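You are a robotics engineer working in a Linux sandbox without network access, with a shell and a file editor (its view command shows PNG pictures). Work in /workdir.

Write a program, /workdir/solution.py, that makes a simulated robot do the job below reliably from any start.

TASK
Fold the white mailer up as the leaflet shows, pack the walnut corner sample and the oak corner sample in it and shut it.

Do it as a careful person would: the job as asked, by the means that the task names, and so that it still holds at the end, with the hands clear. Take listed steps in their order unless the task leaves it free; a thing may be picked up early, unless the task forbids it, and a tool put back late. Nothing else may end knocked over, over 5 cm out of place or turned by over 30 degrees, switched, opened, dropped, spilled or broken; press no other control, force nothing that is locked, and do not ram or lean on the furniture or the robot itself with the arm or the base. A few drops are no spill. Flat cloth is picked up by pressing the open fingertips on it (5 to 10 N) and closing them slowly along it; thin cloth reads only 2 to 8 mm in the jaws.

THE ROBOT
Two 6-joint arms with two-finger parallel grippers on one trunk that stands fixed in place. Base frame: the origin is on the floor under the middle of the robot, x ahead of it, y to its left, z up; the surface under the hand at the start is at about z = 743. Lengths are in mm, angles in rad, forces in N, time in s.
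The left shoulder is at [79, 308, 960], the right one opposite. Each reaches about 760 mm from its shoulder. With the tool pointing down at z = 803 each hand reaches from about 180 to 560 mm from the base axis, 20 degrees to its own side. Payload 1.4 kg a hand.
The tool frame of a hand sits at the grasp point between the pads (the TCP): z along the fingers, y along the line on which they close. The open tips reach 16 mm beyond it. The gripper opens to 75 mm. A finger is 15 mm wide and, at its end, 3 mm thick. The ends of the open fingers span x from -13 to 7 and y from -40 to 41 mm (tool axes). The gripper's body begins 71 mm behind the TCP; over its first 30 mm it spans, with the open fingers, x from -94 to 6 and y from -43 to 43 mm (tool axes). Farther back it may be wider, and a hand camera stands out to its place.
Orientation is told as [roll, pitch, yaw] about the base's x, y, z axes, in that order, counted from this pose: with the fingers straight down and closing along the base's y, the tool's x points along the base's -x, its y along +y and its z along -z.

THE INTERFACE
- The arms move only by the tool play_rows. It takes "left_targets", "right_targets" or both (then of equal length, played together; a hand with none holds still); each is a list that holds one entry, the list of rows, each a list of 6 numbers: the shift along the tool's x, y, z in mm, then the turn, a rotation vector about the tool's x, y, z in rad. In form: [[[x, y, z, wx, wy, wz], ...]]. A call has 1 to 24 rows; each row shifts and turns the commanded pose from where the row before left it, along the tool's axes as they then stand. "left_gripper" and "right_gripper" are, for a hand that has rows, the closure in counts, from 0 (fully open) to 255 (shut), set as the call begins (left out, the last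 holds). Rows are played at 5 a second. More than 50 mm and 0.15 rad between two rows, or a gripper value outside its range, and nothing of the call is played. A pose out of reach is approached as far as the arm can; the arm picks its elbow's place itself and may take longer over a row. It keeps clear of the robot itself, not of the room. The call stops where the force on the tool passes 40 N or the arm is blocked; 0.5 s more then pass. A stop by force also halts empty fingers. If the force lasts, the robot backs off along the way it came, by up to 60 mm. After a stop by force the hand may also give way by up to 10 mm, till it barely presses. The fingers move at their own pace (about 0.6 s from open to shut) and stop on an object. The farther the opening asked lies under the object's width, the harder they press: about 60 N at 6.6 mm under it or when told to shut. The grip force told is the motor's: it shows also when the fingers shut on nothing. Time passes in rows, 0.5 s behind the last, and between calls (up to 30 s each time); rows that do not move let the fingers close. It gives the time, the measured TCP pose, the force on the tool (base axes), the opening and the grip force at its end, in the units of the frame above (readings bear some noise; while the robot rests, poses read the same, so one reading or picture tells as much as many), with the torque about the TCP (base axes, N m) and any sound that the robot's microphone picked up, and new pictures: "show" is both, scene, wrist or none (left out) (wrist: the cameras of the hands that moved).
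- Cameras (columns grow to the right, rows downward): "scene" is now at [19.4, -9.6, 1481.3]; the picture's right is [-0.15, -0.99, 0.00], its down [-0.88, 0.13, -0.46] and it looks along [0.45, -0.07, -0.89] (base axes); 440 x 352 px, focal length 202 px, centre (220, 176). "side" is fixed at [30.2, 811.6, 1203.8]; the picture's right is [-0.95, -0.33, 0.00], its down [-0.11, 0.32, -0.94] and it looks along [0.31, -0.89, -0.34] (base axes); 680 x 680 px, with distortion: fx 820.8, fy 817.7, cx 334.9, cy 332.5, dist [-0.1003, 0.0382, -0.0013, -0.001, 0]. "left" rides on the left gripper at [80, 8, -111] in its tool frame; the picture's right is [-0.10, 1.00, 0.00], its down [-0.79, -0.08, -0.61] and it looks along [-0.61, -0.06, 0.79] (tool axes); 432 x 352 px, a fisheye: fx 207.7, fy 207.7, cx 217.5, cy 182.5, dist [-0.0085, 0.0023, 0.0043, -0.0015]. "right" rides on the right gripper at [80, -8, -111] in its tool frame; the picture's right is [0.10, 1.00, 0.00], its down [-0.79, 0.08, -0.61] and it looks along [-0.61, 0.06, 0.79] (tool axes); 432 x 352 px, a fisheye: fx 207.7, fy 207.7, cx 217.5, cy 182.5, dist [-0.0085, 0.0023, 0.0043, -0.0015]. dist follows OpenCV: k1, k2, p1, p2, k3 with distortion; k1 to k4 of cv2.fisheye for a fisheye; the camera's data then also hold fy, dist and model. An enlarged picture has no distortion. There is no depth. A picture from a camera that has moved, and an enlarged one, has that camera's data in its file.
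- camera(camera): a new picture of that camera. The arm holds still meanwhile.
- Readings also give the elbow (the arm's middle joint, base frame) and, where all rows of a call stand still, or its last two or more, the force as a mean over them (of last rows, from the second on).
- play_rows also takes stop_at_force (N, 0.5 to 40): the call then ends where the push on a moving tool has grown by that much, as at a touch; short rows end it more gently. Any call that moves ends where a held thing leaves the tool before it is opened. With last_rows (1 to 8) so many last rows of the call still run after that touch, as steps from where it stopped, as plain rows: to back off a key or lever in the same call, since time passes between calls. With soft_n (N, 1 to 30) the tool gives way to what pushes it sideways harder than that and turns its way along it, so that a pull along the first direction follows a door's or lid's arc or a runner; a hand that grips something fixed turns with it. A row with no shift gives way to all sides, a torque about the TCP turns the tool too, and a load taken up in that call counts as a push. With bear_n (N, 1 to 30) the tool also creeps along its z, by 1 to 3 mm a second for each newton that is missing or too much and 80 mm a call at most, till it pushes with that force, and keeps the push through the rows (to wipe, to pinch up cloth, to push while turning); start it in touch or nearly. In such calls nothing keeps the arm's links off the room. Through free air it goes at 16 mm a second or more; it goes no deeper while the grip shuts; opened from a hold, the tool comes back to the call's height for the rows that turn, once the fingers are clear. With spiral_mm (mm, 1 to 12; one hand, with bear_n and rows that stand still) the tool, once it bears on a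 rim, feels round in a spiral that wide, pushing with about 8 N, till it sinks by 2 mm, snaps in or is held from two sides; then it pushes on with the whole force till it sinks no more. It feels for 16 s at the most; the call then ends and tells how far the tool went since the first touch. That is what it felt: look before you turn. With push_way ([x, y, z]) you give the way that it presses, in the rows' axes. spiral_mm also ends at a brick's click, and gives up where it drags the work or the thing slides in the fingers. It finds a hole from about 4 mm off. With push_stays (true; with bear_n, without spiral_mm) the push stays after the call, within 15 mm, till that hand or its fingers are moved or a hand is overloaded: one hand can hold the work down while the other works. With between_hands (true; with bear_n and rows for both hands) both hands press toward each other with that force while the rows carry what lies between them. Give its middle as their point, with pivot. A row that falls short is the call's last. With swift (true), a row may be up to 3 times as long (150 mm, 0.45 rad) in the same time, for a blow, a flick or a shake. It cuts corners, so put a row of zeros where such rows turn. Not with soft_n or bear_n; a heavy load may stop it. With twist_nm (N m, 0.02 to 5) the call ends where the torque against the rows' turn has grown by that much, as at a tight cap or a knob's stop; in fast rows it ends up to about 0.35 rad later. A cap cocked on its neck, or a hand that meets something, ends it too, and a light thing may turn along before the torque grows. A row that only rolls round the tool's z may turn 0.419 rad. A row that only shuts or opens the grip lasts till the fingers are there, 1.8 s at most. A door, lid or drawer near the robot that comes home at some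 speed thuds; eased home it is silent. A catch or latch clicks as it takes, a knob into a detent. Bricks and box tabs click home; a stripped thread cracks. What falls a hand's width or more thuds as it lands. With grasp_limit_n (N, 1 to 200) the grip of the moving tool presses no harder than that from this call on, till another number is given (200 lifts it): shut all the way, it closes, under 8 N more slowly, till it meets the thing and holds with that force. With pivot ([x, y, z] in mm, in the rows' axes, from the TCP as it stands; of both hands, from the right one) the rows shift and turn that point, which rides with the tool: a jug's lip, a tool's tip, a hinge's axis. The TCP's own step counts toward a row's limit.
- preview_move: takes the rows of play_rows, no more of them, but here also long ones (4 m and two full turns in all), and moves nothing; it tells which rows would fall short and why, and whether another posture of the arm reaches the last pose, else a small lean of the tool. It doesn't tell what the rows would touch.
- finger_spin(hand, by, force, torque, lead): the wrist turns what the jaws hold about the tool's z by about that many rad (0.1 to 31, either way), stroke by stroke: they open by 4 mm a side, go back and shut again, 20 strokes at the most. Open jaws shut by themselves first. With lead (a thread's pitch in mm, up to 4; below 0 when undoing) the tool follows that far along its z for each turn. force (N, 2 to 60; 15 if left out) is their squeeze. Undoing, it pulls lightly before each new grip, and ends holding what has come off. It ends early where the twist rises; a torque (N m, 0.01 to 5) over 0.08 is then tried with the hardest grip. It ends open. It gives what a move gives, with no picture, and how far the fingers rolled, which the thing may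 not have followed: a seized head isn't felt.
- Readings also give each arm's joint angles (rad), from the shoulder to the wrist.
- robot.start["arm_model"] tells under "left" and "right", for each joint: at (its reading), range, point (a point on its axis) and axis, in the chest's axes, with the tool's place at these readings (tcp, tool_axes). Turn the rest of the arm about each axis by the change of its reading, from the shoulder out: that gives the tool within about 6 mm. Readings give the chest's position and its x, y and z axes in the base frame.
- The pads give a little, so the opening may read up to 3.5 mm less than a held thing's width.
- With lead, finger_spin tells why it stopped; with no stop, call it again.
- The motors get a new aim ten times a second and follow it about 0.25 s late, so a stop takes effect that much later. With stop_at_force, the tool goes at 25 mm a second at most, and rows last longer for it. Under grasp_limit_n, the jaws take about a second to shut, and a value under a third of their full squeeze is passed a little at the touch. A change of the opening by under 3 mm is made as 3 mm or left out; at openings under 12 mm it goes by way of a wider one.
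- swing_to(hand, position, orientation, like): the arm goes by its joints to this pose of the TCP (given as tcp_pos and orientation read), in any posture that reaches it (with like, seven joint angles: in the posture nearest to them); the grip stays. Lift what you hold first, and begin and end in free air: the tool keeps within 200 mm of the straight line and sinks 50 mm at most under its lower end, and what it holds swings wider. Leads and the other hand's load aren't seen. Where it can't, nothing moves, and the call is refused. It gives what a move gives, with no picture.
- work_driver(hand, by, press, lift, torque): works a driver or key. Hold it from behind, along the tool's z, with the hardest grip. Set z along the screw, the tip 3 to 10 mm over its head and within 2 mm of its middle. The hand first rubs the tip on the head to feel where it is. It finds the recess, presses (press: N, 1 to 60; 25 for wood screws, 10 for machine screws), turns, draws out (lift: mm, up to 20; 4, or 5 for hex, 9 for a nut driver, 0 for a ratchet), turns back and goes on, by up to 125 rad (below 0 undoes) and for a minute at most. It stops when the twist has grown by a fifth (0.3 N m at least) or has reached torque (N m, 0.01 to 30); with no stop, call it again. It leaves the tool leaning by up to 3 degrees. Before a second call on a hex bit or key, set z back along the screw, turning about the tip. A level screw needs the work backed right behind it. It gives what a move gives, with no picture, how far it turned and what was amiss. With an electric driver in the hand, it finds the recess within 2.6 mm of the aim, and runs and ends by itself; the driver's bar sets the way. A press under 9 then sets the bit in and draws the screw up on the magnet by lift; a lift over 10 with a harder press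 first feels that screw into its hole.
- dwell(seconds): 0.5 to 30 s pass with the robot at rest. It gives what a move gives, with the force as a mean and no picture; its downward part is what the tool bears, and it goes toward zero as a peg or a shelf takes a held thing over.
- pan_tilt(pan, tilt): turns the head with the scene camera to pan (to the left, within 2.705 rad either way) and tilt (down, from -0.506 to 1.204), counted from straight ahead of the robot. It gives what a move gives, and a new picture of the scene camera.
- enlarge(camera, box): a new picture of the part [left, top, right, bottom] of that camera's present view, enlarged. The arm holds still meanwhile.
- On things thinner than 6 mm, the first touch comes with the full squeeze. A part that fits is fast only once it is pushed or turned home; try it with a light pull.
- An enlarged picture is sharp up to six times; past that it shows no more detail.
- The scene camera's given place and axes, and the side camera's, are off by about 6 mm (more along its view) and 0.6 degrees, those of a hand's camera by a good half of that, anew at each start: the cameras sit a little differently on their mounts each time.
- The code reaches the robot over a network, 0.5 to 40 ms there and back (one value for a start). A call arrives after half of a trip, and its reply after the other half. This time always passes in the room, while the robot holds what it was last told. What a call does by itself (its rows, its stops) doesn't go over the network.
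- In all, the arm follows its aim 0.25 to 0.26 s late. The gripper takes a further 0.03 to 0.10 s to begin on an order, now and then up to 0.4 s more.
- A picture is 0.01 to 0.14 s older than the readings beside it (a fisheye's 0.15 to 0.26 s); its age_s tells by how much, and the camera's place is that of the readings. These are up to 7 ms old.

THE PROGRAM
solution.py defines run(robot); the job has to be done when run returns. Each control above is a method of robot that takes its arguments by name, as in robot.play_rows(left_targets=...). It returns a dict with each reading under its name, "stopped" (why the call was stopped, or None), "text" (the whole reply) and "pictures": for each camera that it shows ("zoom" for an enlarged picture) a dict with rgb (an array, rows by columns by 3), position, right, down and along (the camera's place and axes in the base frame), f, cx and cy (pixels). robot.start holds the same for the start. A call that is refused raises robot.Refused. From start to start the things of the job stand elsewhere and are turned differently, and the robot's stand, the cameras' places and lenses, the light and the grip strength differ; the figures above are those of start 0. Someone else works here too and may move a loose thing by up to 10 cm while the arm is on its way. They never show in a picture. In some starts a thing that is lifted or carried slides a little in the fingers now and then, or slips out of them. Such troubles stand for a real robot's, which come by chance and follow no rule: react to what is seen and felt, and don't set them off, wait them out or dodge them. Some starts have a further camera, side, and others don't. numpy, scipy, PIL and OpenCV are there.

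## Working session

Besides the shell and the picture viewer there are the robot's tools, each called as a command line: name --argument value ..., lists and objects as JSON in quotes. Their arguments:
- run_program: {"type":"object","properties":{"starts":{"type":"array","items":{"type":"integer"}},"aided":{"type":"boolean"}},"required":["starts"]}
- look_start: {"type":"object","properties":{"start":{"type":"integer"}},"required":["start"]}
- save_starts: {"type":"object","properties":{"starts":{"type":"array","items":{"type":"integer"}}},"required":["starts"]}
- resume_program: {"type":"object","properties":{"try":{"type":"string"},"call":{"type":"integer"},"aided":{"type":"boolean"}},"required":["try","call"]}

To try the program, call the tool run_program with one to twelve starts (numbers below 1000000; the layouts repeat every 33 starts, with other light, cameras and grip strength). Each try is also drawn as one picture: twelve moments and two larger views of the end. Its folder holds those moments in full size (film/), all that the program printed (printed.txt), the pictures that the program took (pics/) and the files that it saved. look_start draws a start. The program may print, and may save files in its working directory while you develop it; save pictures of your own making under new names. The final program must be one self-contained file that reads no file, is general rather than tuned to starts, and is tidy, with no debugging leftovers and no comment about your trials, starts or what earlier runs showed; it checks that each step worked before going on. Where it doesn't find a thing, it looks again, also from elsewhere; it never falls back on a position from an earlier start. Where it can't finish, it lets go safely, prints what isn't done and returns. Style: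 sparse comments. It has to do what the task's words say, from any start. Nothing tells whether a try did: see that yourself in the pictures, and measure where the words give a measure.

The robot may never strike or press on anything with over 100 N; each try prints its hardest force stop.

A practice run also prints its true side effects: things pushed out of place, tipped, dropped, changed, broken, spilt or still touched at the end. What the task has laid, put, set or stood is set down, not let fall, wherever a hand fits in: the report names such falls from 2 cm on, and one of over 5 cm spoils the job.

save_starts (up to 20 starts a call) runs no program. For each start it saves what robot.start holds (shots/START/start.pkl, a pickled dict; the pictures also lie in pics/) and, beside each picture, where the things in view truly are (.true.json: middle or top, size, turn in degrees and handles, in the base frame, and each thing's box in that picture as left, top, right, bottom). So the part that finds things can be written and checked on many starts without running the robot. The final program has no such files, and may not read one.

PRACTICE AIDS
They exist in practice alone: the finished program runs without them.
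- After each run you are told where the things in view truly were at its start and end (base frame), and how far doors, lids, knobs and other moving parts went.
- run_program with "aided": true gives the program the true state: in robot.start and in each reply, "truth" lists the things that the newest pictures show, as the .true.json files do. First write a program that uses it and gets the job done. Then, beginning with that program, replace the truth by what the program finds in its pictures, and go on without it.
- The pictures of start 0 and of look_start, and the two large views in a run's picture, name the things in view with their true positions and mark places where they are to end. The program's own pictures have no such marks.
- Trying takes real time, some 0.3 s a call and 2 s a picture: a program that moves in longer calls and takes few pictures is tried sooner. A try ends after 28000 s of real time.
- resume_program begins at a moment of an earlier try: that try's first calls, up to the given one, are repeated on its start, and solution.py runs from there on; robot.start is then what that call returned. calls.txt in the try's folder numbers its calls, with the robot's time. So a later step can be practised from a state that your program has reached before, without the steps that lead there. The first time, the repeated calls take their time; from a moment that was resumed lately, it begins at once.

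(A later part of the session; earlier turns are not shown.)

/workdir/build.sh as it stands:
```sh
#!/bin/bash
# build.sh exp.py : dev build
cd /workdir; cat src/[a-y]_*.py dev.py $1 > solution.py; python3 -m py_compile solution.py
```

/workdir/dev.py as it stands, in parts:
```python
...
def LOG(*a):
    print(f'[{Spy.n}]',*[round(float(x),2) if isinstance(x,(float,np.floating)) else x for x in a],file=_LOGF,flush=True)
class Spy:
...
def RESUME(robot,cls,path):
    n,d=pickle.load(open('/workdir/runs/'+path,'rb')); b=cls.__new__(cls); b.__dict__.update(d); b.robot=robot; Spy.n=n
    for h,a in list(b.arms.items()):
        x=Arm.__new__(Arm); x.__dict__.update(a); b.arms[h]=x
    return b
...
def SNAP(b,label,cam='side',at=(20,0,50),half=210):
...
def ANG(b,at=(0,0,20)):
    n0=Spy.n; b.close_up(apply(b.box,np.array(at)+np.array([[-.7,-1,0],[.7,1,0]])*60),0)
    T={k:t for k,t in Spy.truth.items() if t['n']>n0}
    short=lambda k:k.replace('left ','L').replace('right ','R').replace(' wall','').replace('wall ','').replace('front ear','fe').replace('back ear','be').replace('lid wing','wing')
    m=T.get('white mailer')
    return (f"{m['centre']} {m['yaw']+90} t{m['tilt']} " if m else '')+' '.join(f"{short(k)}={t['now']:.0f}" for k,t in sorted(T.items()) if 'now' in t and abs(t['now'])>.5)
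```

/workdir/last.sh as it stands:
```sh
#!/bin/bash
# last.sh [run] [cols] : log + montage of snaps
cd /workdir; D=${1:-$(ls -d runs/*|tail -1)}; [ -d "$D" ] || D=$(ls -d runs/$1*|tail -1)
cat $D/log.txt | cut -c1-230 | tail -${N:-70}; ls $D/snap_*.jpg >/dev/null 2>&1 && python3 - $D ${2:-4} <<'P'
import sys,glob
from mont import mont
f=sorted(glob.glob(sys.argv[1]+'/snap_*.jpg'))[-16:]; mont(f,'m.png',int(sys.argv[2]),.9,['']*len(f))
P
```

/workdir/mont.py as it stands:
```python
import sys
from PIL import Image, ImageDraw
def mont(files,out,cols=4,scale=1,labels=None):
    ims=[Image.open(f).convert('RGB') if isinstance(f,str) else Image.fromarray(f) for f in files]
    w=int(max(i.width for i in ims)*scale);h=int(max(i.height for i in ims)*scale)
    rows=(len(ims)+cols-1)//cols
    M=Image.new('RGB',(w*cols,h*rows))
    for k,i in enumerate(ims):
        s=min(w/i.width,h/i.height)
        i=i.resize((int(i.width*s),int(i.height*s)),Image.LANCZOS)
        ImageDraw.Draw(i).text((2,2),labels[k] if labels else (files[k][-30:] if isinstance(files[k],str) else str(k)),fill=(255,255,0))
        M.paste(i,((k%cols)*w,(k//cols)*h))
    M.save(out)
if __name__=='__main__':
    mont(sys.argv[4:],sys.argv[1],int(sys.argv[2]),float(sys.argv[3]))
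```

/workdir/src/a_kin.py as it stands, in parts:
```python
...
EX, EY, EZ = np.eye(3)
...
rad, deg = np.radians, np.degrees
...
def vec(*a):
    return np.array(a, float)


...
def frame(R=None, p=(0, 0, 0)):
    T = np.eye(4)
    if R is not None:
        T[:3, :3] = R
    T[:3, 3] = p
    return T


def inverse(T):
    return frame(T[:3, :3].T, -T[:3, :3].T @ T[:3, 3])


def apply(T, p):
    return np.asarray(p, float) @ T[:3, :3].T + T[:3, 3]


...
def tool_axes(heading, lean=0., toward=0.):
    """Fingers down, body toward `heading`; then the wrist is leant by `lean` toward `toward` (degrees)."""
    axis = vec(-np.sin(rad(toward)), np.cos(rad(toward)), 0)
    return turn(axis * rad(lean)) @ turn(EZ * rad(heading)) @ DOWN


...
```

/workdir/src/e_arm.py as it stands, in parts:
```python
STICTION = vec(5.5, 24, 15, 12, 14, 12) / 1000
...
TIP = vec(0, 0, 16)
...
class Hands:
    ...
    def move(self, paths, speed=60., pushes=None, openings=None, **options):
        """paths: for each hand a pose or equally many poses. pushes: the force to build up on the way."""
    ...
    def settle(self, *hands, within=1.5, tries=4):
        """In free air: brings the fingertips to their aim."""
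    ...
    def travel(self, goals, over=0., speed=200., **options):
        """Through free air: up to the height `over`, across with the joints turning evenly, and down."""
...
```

View /workdir/m.png

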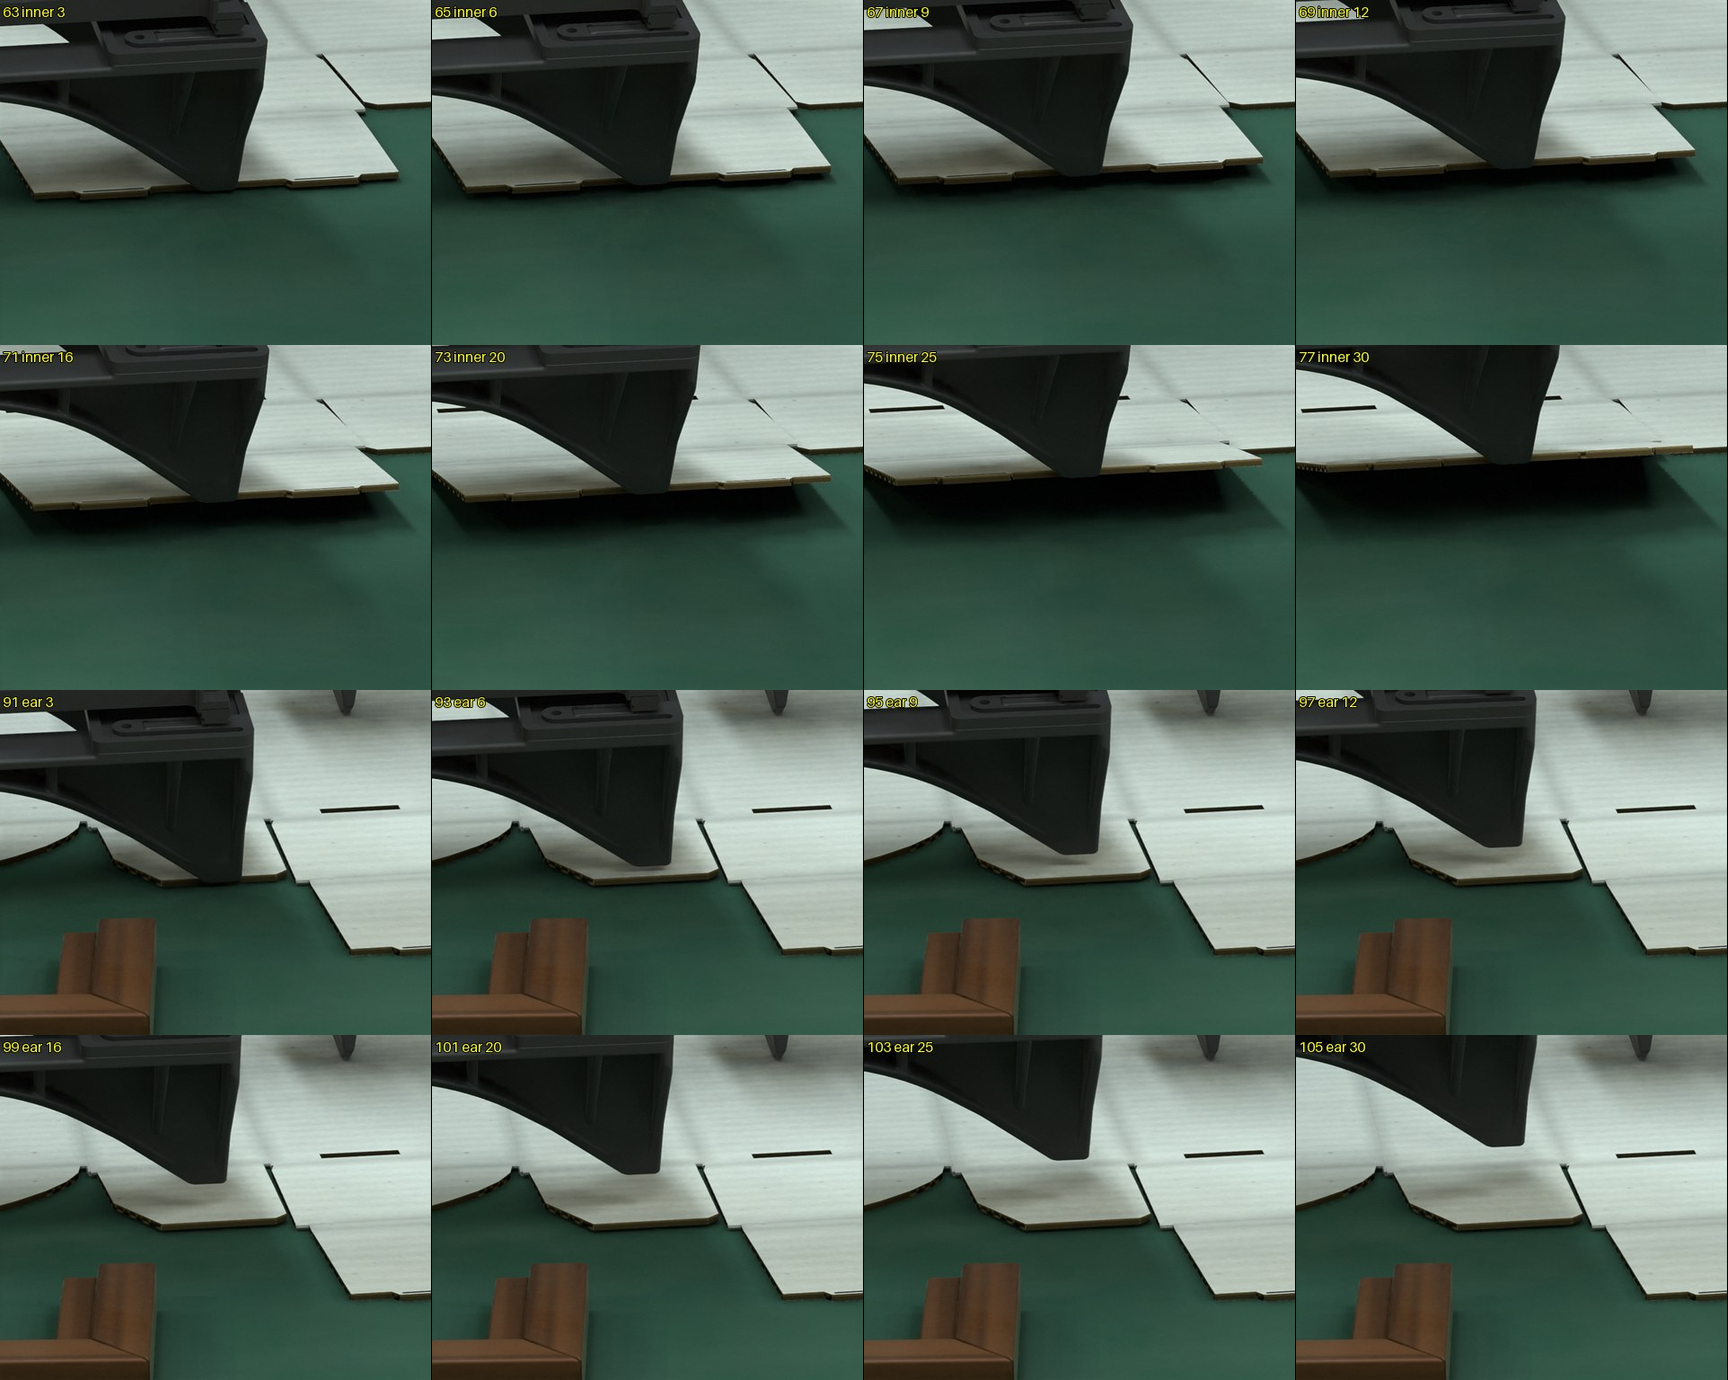

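```bash
cd /workdir
cat > exp.py <<'E'
def run(robot):
    b=RESUME(Spy(robot),Bench,'006_start22/ck_cal.pkl')
    for a in b.arms.values(): a.way,a.friction=np.zeros(6),np.array([STICTION,STICTION])
    def at(p,hd,lean=0,tw=0,pt=TIP):
        R=tool_axes(hd,lean,tw); return b.box@frame(R,vec(*p)-R@pt)
    L,R='left','right'
    b.travel({R:at((0,-50,10),90,35,-90)},over=b.table+70); b.settle(R)
    b.move({R:at((0,-50,1),90,35,-90)},20,pushes={R:(0,0,-3)})
    b.move({},pushes={R:(0,0,-18)})
    Y=b.box[:3,1]; a=b.arms[L]
    for name,x,y0,yh,op,lean,F in [('ear',92,168,105,50,5,7),('ear',92,168,105,50,25,7),('ear',92,168,105,0,0,7),('ear',92,168,105,0,20,7),('inner',0,240,178,0,20,7),('inner',0,240,178,0,0,7)]:
        pt=vec(0,op/2 if op else -2.3,16); a.point=pt
        P=lambda y,z,l=None:at((x,y,z),0,lean if l is None else l,90,pt)
        tip=lambda:(apply(inverse(b.box)@a.pose,pt),b.box[:3,:3].T@a.force)
        b.travel({L:P(y0+6,8)},over=b.table+50,openings={L:op}); b.settle(L)
        b.move({L:P(y0+6,-2)},20,pushes={L:(0,0,-4)})
        b.move({L:P(y0-1,-3)},20,pushes={L:-F*Y-4*EZ}); LOG(name,op,lean,F,*tip(),ANG(b,(x,y0,0)))
        for th in [3,10,20]:
            r=y0-yh
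            b.move({L:P(yh+r*np.cos(rad(th)),-2+r*np.sin(rad(th)))},20,pushes={L:-F*Y-F*np.sin(rad(th))*EZ*.5}); LOG('   ',th,*tip(),ANG(b,(x,y0,0)))
        if name=='inner' and tip()[0][1]>230: break
        b.move({L:P(y0+10,20)},30,pushes={L:0*Y}); LOG('  rel',ANG(b,(x,y0,0)))
        if name=='ear':
            b.travel({L:at((92,155,0),0)},over=b.table+60,openings={L:0}); b.move({},pushes={L:-5*EZ}); b.move({L:at((92,155,30),0)},pushes={L:0*Y}); LOG('  flat',ANG(b,(x,y0,0)))
    b.move({L:[P(225,45,20),P(205,60,35)]},30,pushes={L:-3*Y}); SNAP(b,'up',at=(0,150,40),half=130)
    b.move({L:[P(185,45,35),P(160,25,35)]},30,pushes={L:0*Y}); SNAP(b,'under',at=(0,150,40),half=130)
    for th in (45,70,90,110,130):
        b.move({L:P(108+45*np.cos(rad(th)),45*np.sin(rad(th)),max(10,90-th))},40); LOG(*tip()); SNAP(b,f'{th}',at=(0,120,40),half=130)
        b.move({L:P(185,25,45)},60); SNAP(b,'rel',at=(0,120,40),half=130)
    b.robot.dwell(seconds=25); LOG(ANG(b,(0,120,30)))
E
./build.sh exp.py
```

```text
(no output)
```

resume_program --try "006_start22" --call 45 --aided true

```text
start 22: the program ran to its end; ended at 246 s after 140 calls; force stops 0; side effects: sample mailer is still touched; picture: runs/011_start22/film.png
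truly, at the start (base frame, mm): white mailer middle [394.0, 32.0, 758.0], turned -81.0 degrees; walnut corner sample middle [514.0, 326.0, 766.0], turned -88.0 degrees; white mailer inside top [398.0, 32.0, 759.0], turned -81.0 degrees; oak corner sample middle [520.0, -260.0, 766.0], turned -50.0 degrees; white mailer left front ear middle [277.0, 150.0, 758.0], turned to -0.0 degrees (shut 90.0, open 0.0); white mailer left outer wall middle [372.0, 170.0, 758.0], turned to 0.0 degrees (shut 90.0, open 0.0); white mailer left wall top middle [366.0, 204.0, 758.0], turned to -0.0 degrees (shut 90.0, open 0.0); white mailer left inner wall middle [361.0, 238.0, 758.0], turned to -0.0 degrees (shut 90.0, open 0.0); white mailer front wall middle [297.0, 16.0, 758.0], turned to 0.0 degrees (shut 90.0, open 0.0); white mailer left back ear middle [468.0, 180.0, 758.0], turned to 0.0 degrees (shut 90.0, open 0.0); white mailer back wall middle [491.0, 47.0, 758.0], turned to 0.0 degrees (shut 90.0, open 0.0); white mailer right front ear middle [320.0, -117.0, 758.0], turned to -0.0 degrees (shut 90.0, open 0.0); white mailer left lid wing middle [568.0, 182.0, 758.0], turned to 0.0 degrees (shut 90.0, open 0.0); white mailer right outer wall middle [416.0, -106.0, 758.0], turned to 0.0 degrees (shut 90.0, open 0.0); white mailer lid middle [586.0, 63.0, 758.0], turned to -0.0 degrees (shut 90.0, open 0.0); packing work board middle [523.0, -49.0, 752.0], turned -81.0 degrees
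truly, at the end (base frame, mm): white mailer middle [394.0, 32.0, 758.0], turned -81.0 degrees; walnut corner sample middle [514.0, 327.0, 766.0], turned -88.0 degrees; white mailer inside top [398.0, 32.0, 759.0], turned -81.0 degrees; oak corner sample middle [520.0, -260.0, 766.0], turned -50.0 degrees; white mailer left wall top middle [372.0, 172.0, 815.0], turned to 12.5 degrees (shut 90.0, open 0.0); white mailer left inner wall middle [370.0, 183.0, 848.0], turned to 0.2 degrees (shut 90.0, open 0.0); white mailer left outer wall middle [375.0, 155.0, 785.0], turned to 58.8 degrees (shut 90.0, open 0.0); white mailer right outer wall middle [416.0, -106.0, 758.0], turned to 0.0 degrees (shut 90.0, open 0.0); white mailer right wall top middle [422.0, -141.0, 758.0], turned to -0.0 degrees (shut 90.0, open 0.0); white mailer front wall middle [298.0, 16.0, 758.0], turned to 0.0 degrees (shut 90.0, open 0.0); white mailer left back ear middle [469.0, 180.0, 761.0], turned to 5.0 degrees (shut 90.0, open 0.0); white mailer back wall middle [491.0, 47.0, 758.0], turned to 0.0 degrees (shut 90.0, open 0.0); white mailer right front ear middle [320.0, -117.0, 758.0], turned to 0.0 degrees (shut 90.0, open 0.0); white mailer left front ear middle [278.0, 150.0, 758.0], turned to 0.0 degrees (shut 90.0, open 0.0); white mailer right back ear middle [511.0, -86.0, 758.0], turned to 0.0 degrees (shut 90.0, open 0.0); packing work board middle [523.0, -49.0, 752.0], turned -81.0 degrees
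truly, parts that move: white mailer left front ear turns from 90 (shut) to 0 (open) degrees: -0 at the start, -0 to -0 on the way, 0 at the end; white mailer left outer wall turns from 90 (shut) to 0 (open) degrees: 0 at the start, 0 to 122 on the way, 58.8 at the end; white mailer left wall top turns from 90 (shut) to 0 (open) degrees: -0 at the start, -0 to 54.2 on the way, 12.5 at the end; white mailer left inner wall turns from 90 (shut) to 0 (open) degrees: -0 at the start, -0.5 to 14.6 on the way, 0.2 at the end; white mailer front wall turns from 90 (shut) to 0 (open) degrees: 0 at the start, 0 to 0 on the way, 0 at the end; white mailer left back ear turns from 90 (shut) to 0 (open) degrees: 0 at the start, 0 to 24 on the way, 5 at the end; white mailer back wall turns from 90 (shut) to 0 (open) degrees: 0 at the start, 0 to 0 on the way, 0 at the end; white mailer right front ear turns from 90 (shut) to 0 (open) degrees: -0 at the start, -0 to -0 on the way, 0 at the end
```

```bash
cd /workdir; ./last.sh | sed 's/\[394.0, 32.0, 758.0\] 9.0//'
```

```text
[61] ear 50 5 7 [ 90.9 165.3  -3.2] [-7.3  8.1  7. ]  t0 
[63]     3 [ 91.1 165.6  -2.1] [ 0.5  5.6 -3.1]  t0 
[65]     10 [ 91.2 165.3   1.7] [-1.2  6.2 -3.9]  t0 Lbe=3
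[67]     20 [ 91.2 163.4  12. ] [ 0.2  7.2 -4.3]  t0 Lbe=13
[69]   rel  t0 
[73]   flat  t0 
[80] ear 50 25 7 [ 90.3 165.5  -1.8] [-6.4  8.8  5.9]  t0 
[82]     3 [ 90.6 165.6   1.8] [-3.4  4.1 -3.9]  t0 Lbe=2
[84]     10 [ 90.7 164.9   6.1] [ 1.   4.4 -4.2]  t0 Lbe=6
[86]     20 [ 89.9 153.9  19.8] [ 1.   1.8 -3.3]  t0 
[88]   rel  t0 
[92]   flat  t0 
[100] ear 0 0 7 [ 90.5 165.   -3.1] [-8.9 10.9  4.8]  t0 
[102]     3 [ 90.7 165.4  -0.2] [ 1.3  4.7 -3.4]  t0 Lbe=2
[104]     10 [ 91.1 164.4   6.3] [-1.1  6.4 -2.8]  t0 Lbe=8
[106]     20 [ 90.8 161.7  16.7] [-1.7  7.9 -3.2]  t0 Lbe=18
[108]   rel  t0 Lbe=4
[112]   flat  t0 Lbe=3
[119] ear 0 20 7 [ 93.1 164.1  -1.5] [-8.3 10.1  6.1]  t0 Lbe=3
[121]     3 [ 93.2 164.    4.9] [ 0.3  6.2 -2.9]  t0 Lbe=8
[123]     10 [ 93.3 162.9  11.5] [-0.5  6.8 -3.6]  t0 Lbe=14
[125]     20 [ 93.2 159.4  21.4] [-0.4  7.4 -2.4]  t0 Lbe=24
[127]   rel  t0 Lbe=6
[131]   flat  t0 Lbe=5
[136] inner 0 20 7 [ -2.2 236.8  -1.6] [-1.5  8.7  6.9]  t0 
[138]     3 [ -2.4 237.3   2.6] [-1.8  5.  -4.7]  t0 Louter=1
[140]     10 [ -2.2 236.   11.7] [-1.2  6.2 -4.7]  t0 Linner=3 Louter=3 Ltop=3
[142]     20 [  3.9 210.3  29.3] [-1.7  1.1 -4.5]  t0 Lbe=5 Linner=1 Ltop=1
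[144]   rel  t0 Lbe=5 Linner=1 Ltop=1
[153] inner 0 0 7 [ -1.2 237.7  -3.3] [-7.1 11.2  6.5]  t0 Lbe=5 Linner=1 Ltop=1
[155]     3 [ -1.2 237.9   2.3] [-1.5  6.2 -3.9]  t0 Lbe=5 Linner=2 Louter=1 Ltop=2
[157]     10 [ -1.3 236.8  10.6] [-1.8  6.1 -3.8]  t0 Lbe=5 Linner=4 Louter=3 Ltop=4
[159]     20 [ -1.  234.6  19.5] [-1.3  8.4 -3.1]  t0 Lbe=5 Linner=6 Louter=4 Ltop=6
[161] SNAP up  tilt 0 Linner=15 Louter=10 Ltop=31
[163] SNAP under  tilt 0 Lbe=5 Linner=10 Louter=14 Ltop=50
[164] [  0.9 172.8  15.9] [0.6 9.7 4.7]
[165] SNAP 45  tilt 0 Lbe=5 Linner=8 Louter=10 Ltop=54
[167] SNAP rel  tilt 0 Lbe=5 Linner=6 Louter=11 Ltop=38
[168] [  5.9 155.4  45.8] [-4.4 12.7  7.6]
[169] SNAP 70  tilt 0 Lbe=5 Linner=4 Louter=40 Ltop=49
[171] SNAP rel  tilt 0 Lbe=5 Linner=2 Louter=20 Ltop=27
[172] [  4.  110.3  48.6] [-5.3  5.7  0.8]
[173] SNAP 90  tilt 0 Lbe=5 Linner=1 Louter=88 Ltop=25
[175] SNAP rel  tilt 0 Lbe=5 Linner=1 Louter=41 Ltop=25
[176] [  4.2 100.6  41.6] [-5.8  5.9  0.2]
[177] SNAP 110  tilt 0 Lbe=5 Linner=1 Louter=101 Ltop=24
[179] SNAP rel  tilt 0 Lbe=5 Linner=1 Louter=47 Ltop=24
[180] [ 2.5 86.  35.6] [-5.9  6.9  1.1]
[181] SNAP 130  tilt 0 Lbe=5 Louter=122 Ltop=8
[183] SNAP rel  tilt 0 Lbe=5 Louter=59 Ltop=12
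[185]  t0 Lbe=5 Louter=59 Ltop=12
```

```bash
cd /workdir && ls && cat build.sh last.sh dev.py
```

```text
__pycache__
build.sh
cal.pkl
dev.py
exp.py
exp1.py
last.sh
m.png
m2.png
mont.py
pics
runs
shots
solution.py
src
start0
t0.py
t1.py
t2.py
t3.py
t4.py
t5.py
t6.py
t7.py
t8.py
#!/bin/bash
# build.sh exp.py : dev build
cd /workdir; cat src/[a-y]_*.py dev.py $1 > solution.py; python3 -m py_compile solution.py
#!/bin/bash
# last.sh [run] [cols] : log + montage of snaps
cd /workdir; D=${1:-$(ls -d runs/*|tail -1)}; [ -d "$D" ] || D=$(ls -d runs/$1*|tail -1)
cat $D/log.txt | cut -c1-230 | tail -${N:-70}; ls $D/snap_*.jpg >/dev/null 2>&1 && python3 - $D ${2:-4} <<'P'
import sys,glob
from mont import mont
f=sorted(glob.glob(sys.argv[1]+'/snap_*.jpg'))[-16:]; mont(f,'m.png',int(sys.argv[2]),.9,['']*len(f))
P
import pickle, traceback
np.set_printoptions(suppress=True,precision=1,linewidth=200)
_LOGF=open('log.txt','w')
def LOG(*a):
    print(f'[{Spy.n}]',*[round(float(x),2) if isinstance(x,(float,np.floating)) else x for x in a],file=_LOGF,flush=True)
class Spy:
    n=0; truth={}; shots=[]
    def __init__(s,robot): s._r=robot; s.start=robot.start; s.Refused=robot.Refused; s.note(robot.start)
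    def note(s,r):
        for t in r.get('truth') or []: Spy.truth[t['name'].replace('white mailer ','')]=dict(t,n=Spy.n)
    def __getattr__(s,k):
        f=getattr(s._r,k)
        def g(**a):
            Spy.n+=1; r=f(**a); s.note(r)
            if r.get('stopped'): LOG('STOPPED',r['stopped'])
            if k=='play_rows':
                for l in r['text'].split('\n'):
                    if not l.startswith(('time','left_','right_','chest','head','left joints','right joints')) and l.strip(): LOG('TEXT',l[:220])
            return r
        return g
def CHECK(b,name):
    d={k:v for k,v in b.__dict__.items() if k!='robot'}
    pickle.dump((Spy.n,d),open(f'ck_{name}.pkl','wb')); LOG('CHECKPOINT',name)
def RESUME(robot,cls,path):
    n,d=pickle.load(open('/workdir/runs/'+path,'rb')); b=cls.__new__(cls); b.__dict__.update(d); b.robot=robot; Spy.n=n
    for h,a in list(b.arms.items()):
        x=Arm.__new__(Arm); x.__dict__.update(a); b.arms[h]=x
    return b
def CHECK(b,name):
    d={k:v for k,v in b.__dict__.items() if k!='robot'}; d['arms']={h:a.__dict__ for h,a in b.arms.items()}
    pickle.dump((Spy.n,d),open(f'ck_{name}.pkl','wb')); LOG('CHECKPOINT',name)
def SNAP(b,label,cam='side',at=(20,0,50),half=210):
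    from PIL import Image, ImageDraw
    n0=Spy.n
    if cam=='side':
        if not hasattr(b,'side'): b.side=b.robot.start['pictures'].get('side')
        c=b.side
        if c is None: cam='scene'
    if cam=='side':
        d=apply(b.box,at)-c['position']; z=d@c['along']; u=c['cx']+c['f']*(d@c['right'])/z; v=c['cy']+c['f']*(d@c['down'])/z; r=half*c['f']/z
        u=np.clip(u,r,680-r); v=np.clip(v,.8*r,680-.8*r)
        p=b.robot.enlarge(camera='side',box=[int(u-r),int(v-.8*r),int(u+r),int(v+.8*r)])['pictures']['zoom']
    elif cam=='scene': p=b.close_up(apply(b.box,np.array(at)+np.array([[-.7,-1,0],[.7,1,0]])*half*.8),0)
    else: p=b.robot.camera(camera=cam)['pictures'][cam]
    im=Image.fromarray(p['rgb']).resize((480,384),Image.LANCZOS); ImageDraw.Draw(im).text((3,3),f'{Spy.n} {label}',fill=(255,255,0),font_size=16,stroke_width=1,stroke_fill=(0,0,0))
    im.save(f'snap_{Spy.n:04d}.jpg',quality=88)
    T={k:t for k,t in Spy.truth.items() if t['n']>n0}
    short=lambda k:k.replace('left ','L').replace('right ','R').replace(' wall','').replace('wall ','').replace('front ear','fe').replace('back ear','be').replace('lid wing','wing')
    m=T.get('white mailer')
    LOG('SNAP',label,*([m['centre'],m['yaw']+90,'tilt',m['tilt']] if m else []),' '.join(f"{short(k)}={t['now']:.0f}" for k,t in sorted(T.items()) if 'now' in t and abs(t['now'])>.5))
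def TIPS(b,h): a=b.arms[h]; I=inverse(b.box); return apply(I@a.pose,TIP),apply(I@a.goal,TIP),I[:3,:3]@a.force
def ANG(b,at=(0,0,20)):
    n0=Spy.n; b.close_up(apply(b.box,np.array(at)+np.array([[-.7,-1,0],[.7,1,0]])*60),0)
    T={k:t for k,t in Spy.truth.items() if t['n']>n0}
    short=lambda k:k.replace('left ','L').replace('right ','R').replace(' wall','').replace('wall ','').replace('front ear','fe').replace('back ear','be').replace('lid wing','wing')
    m=T.get('white mailer')
    return (f"{m['centre']} {m['yaw']+90} t{m['tilt']} " if m else '')+' '.join(f"{short(k)}={t['now']:.0f}" for k,t in sorted(T.items()) if 'now' in t and abs(t['now'])>.5)
```

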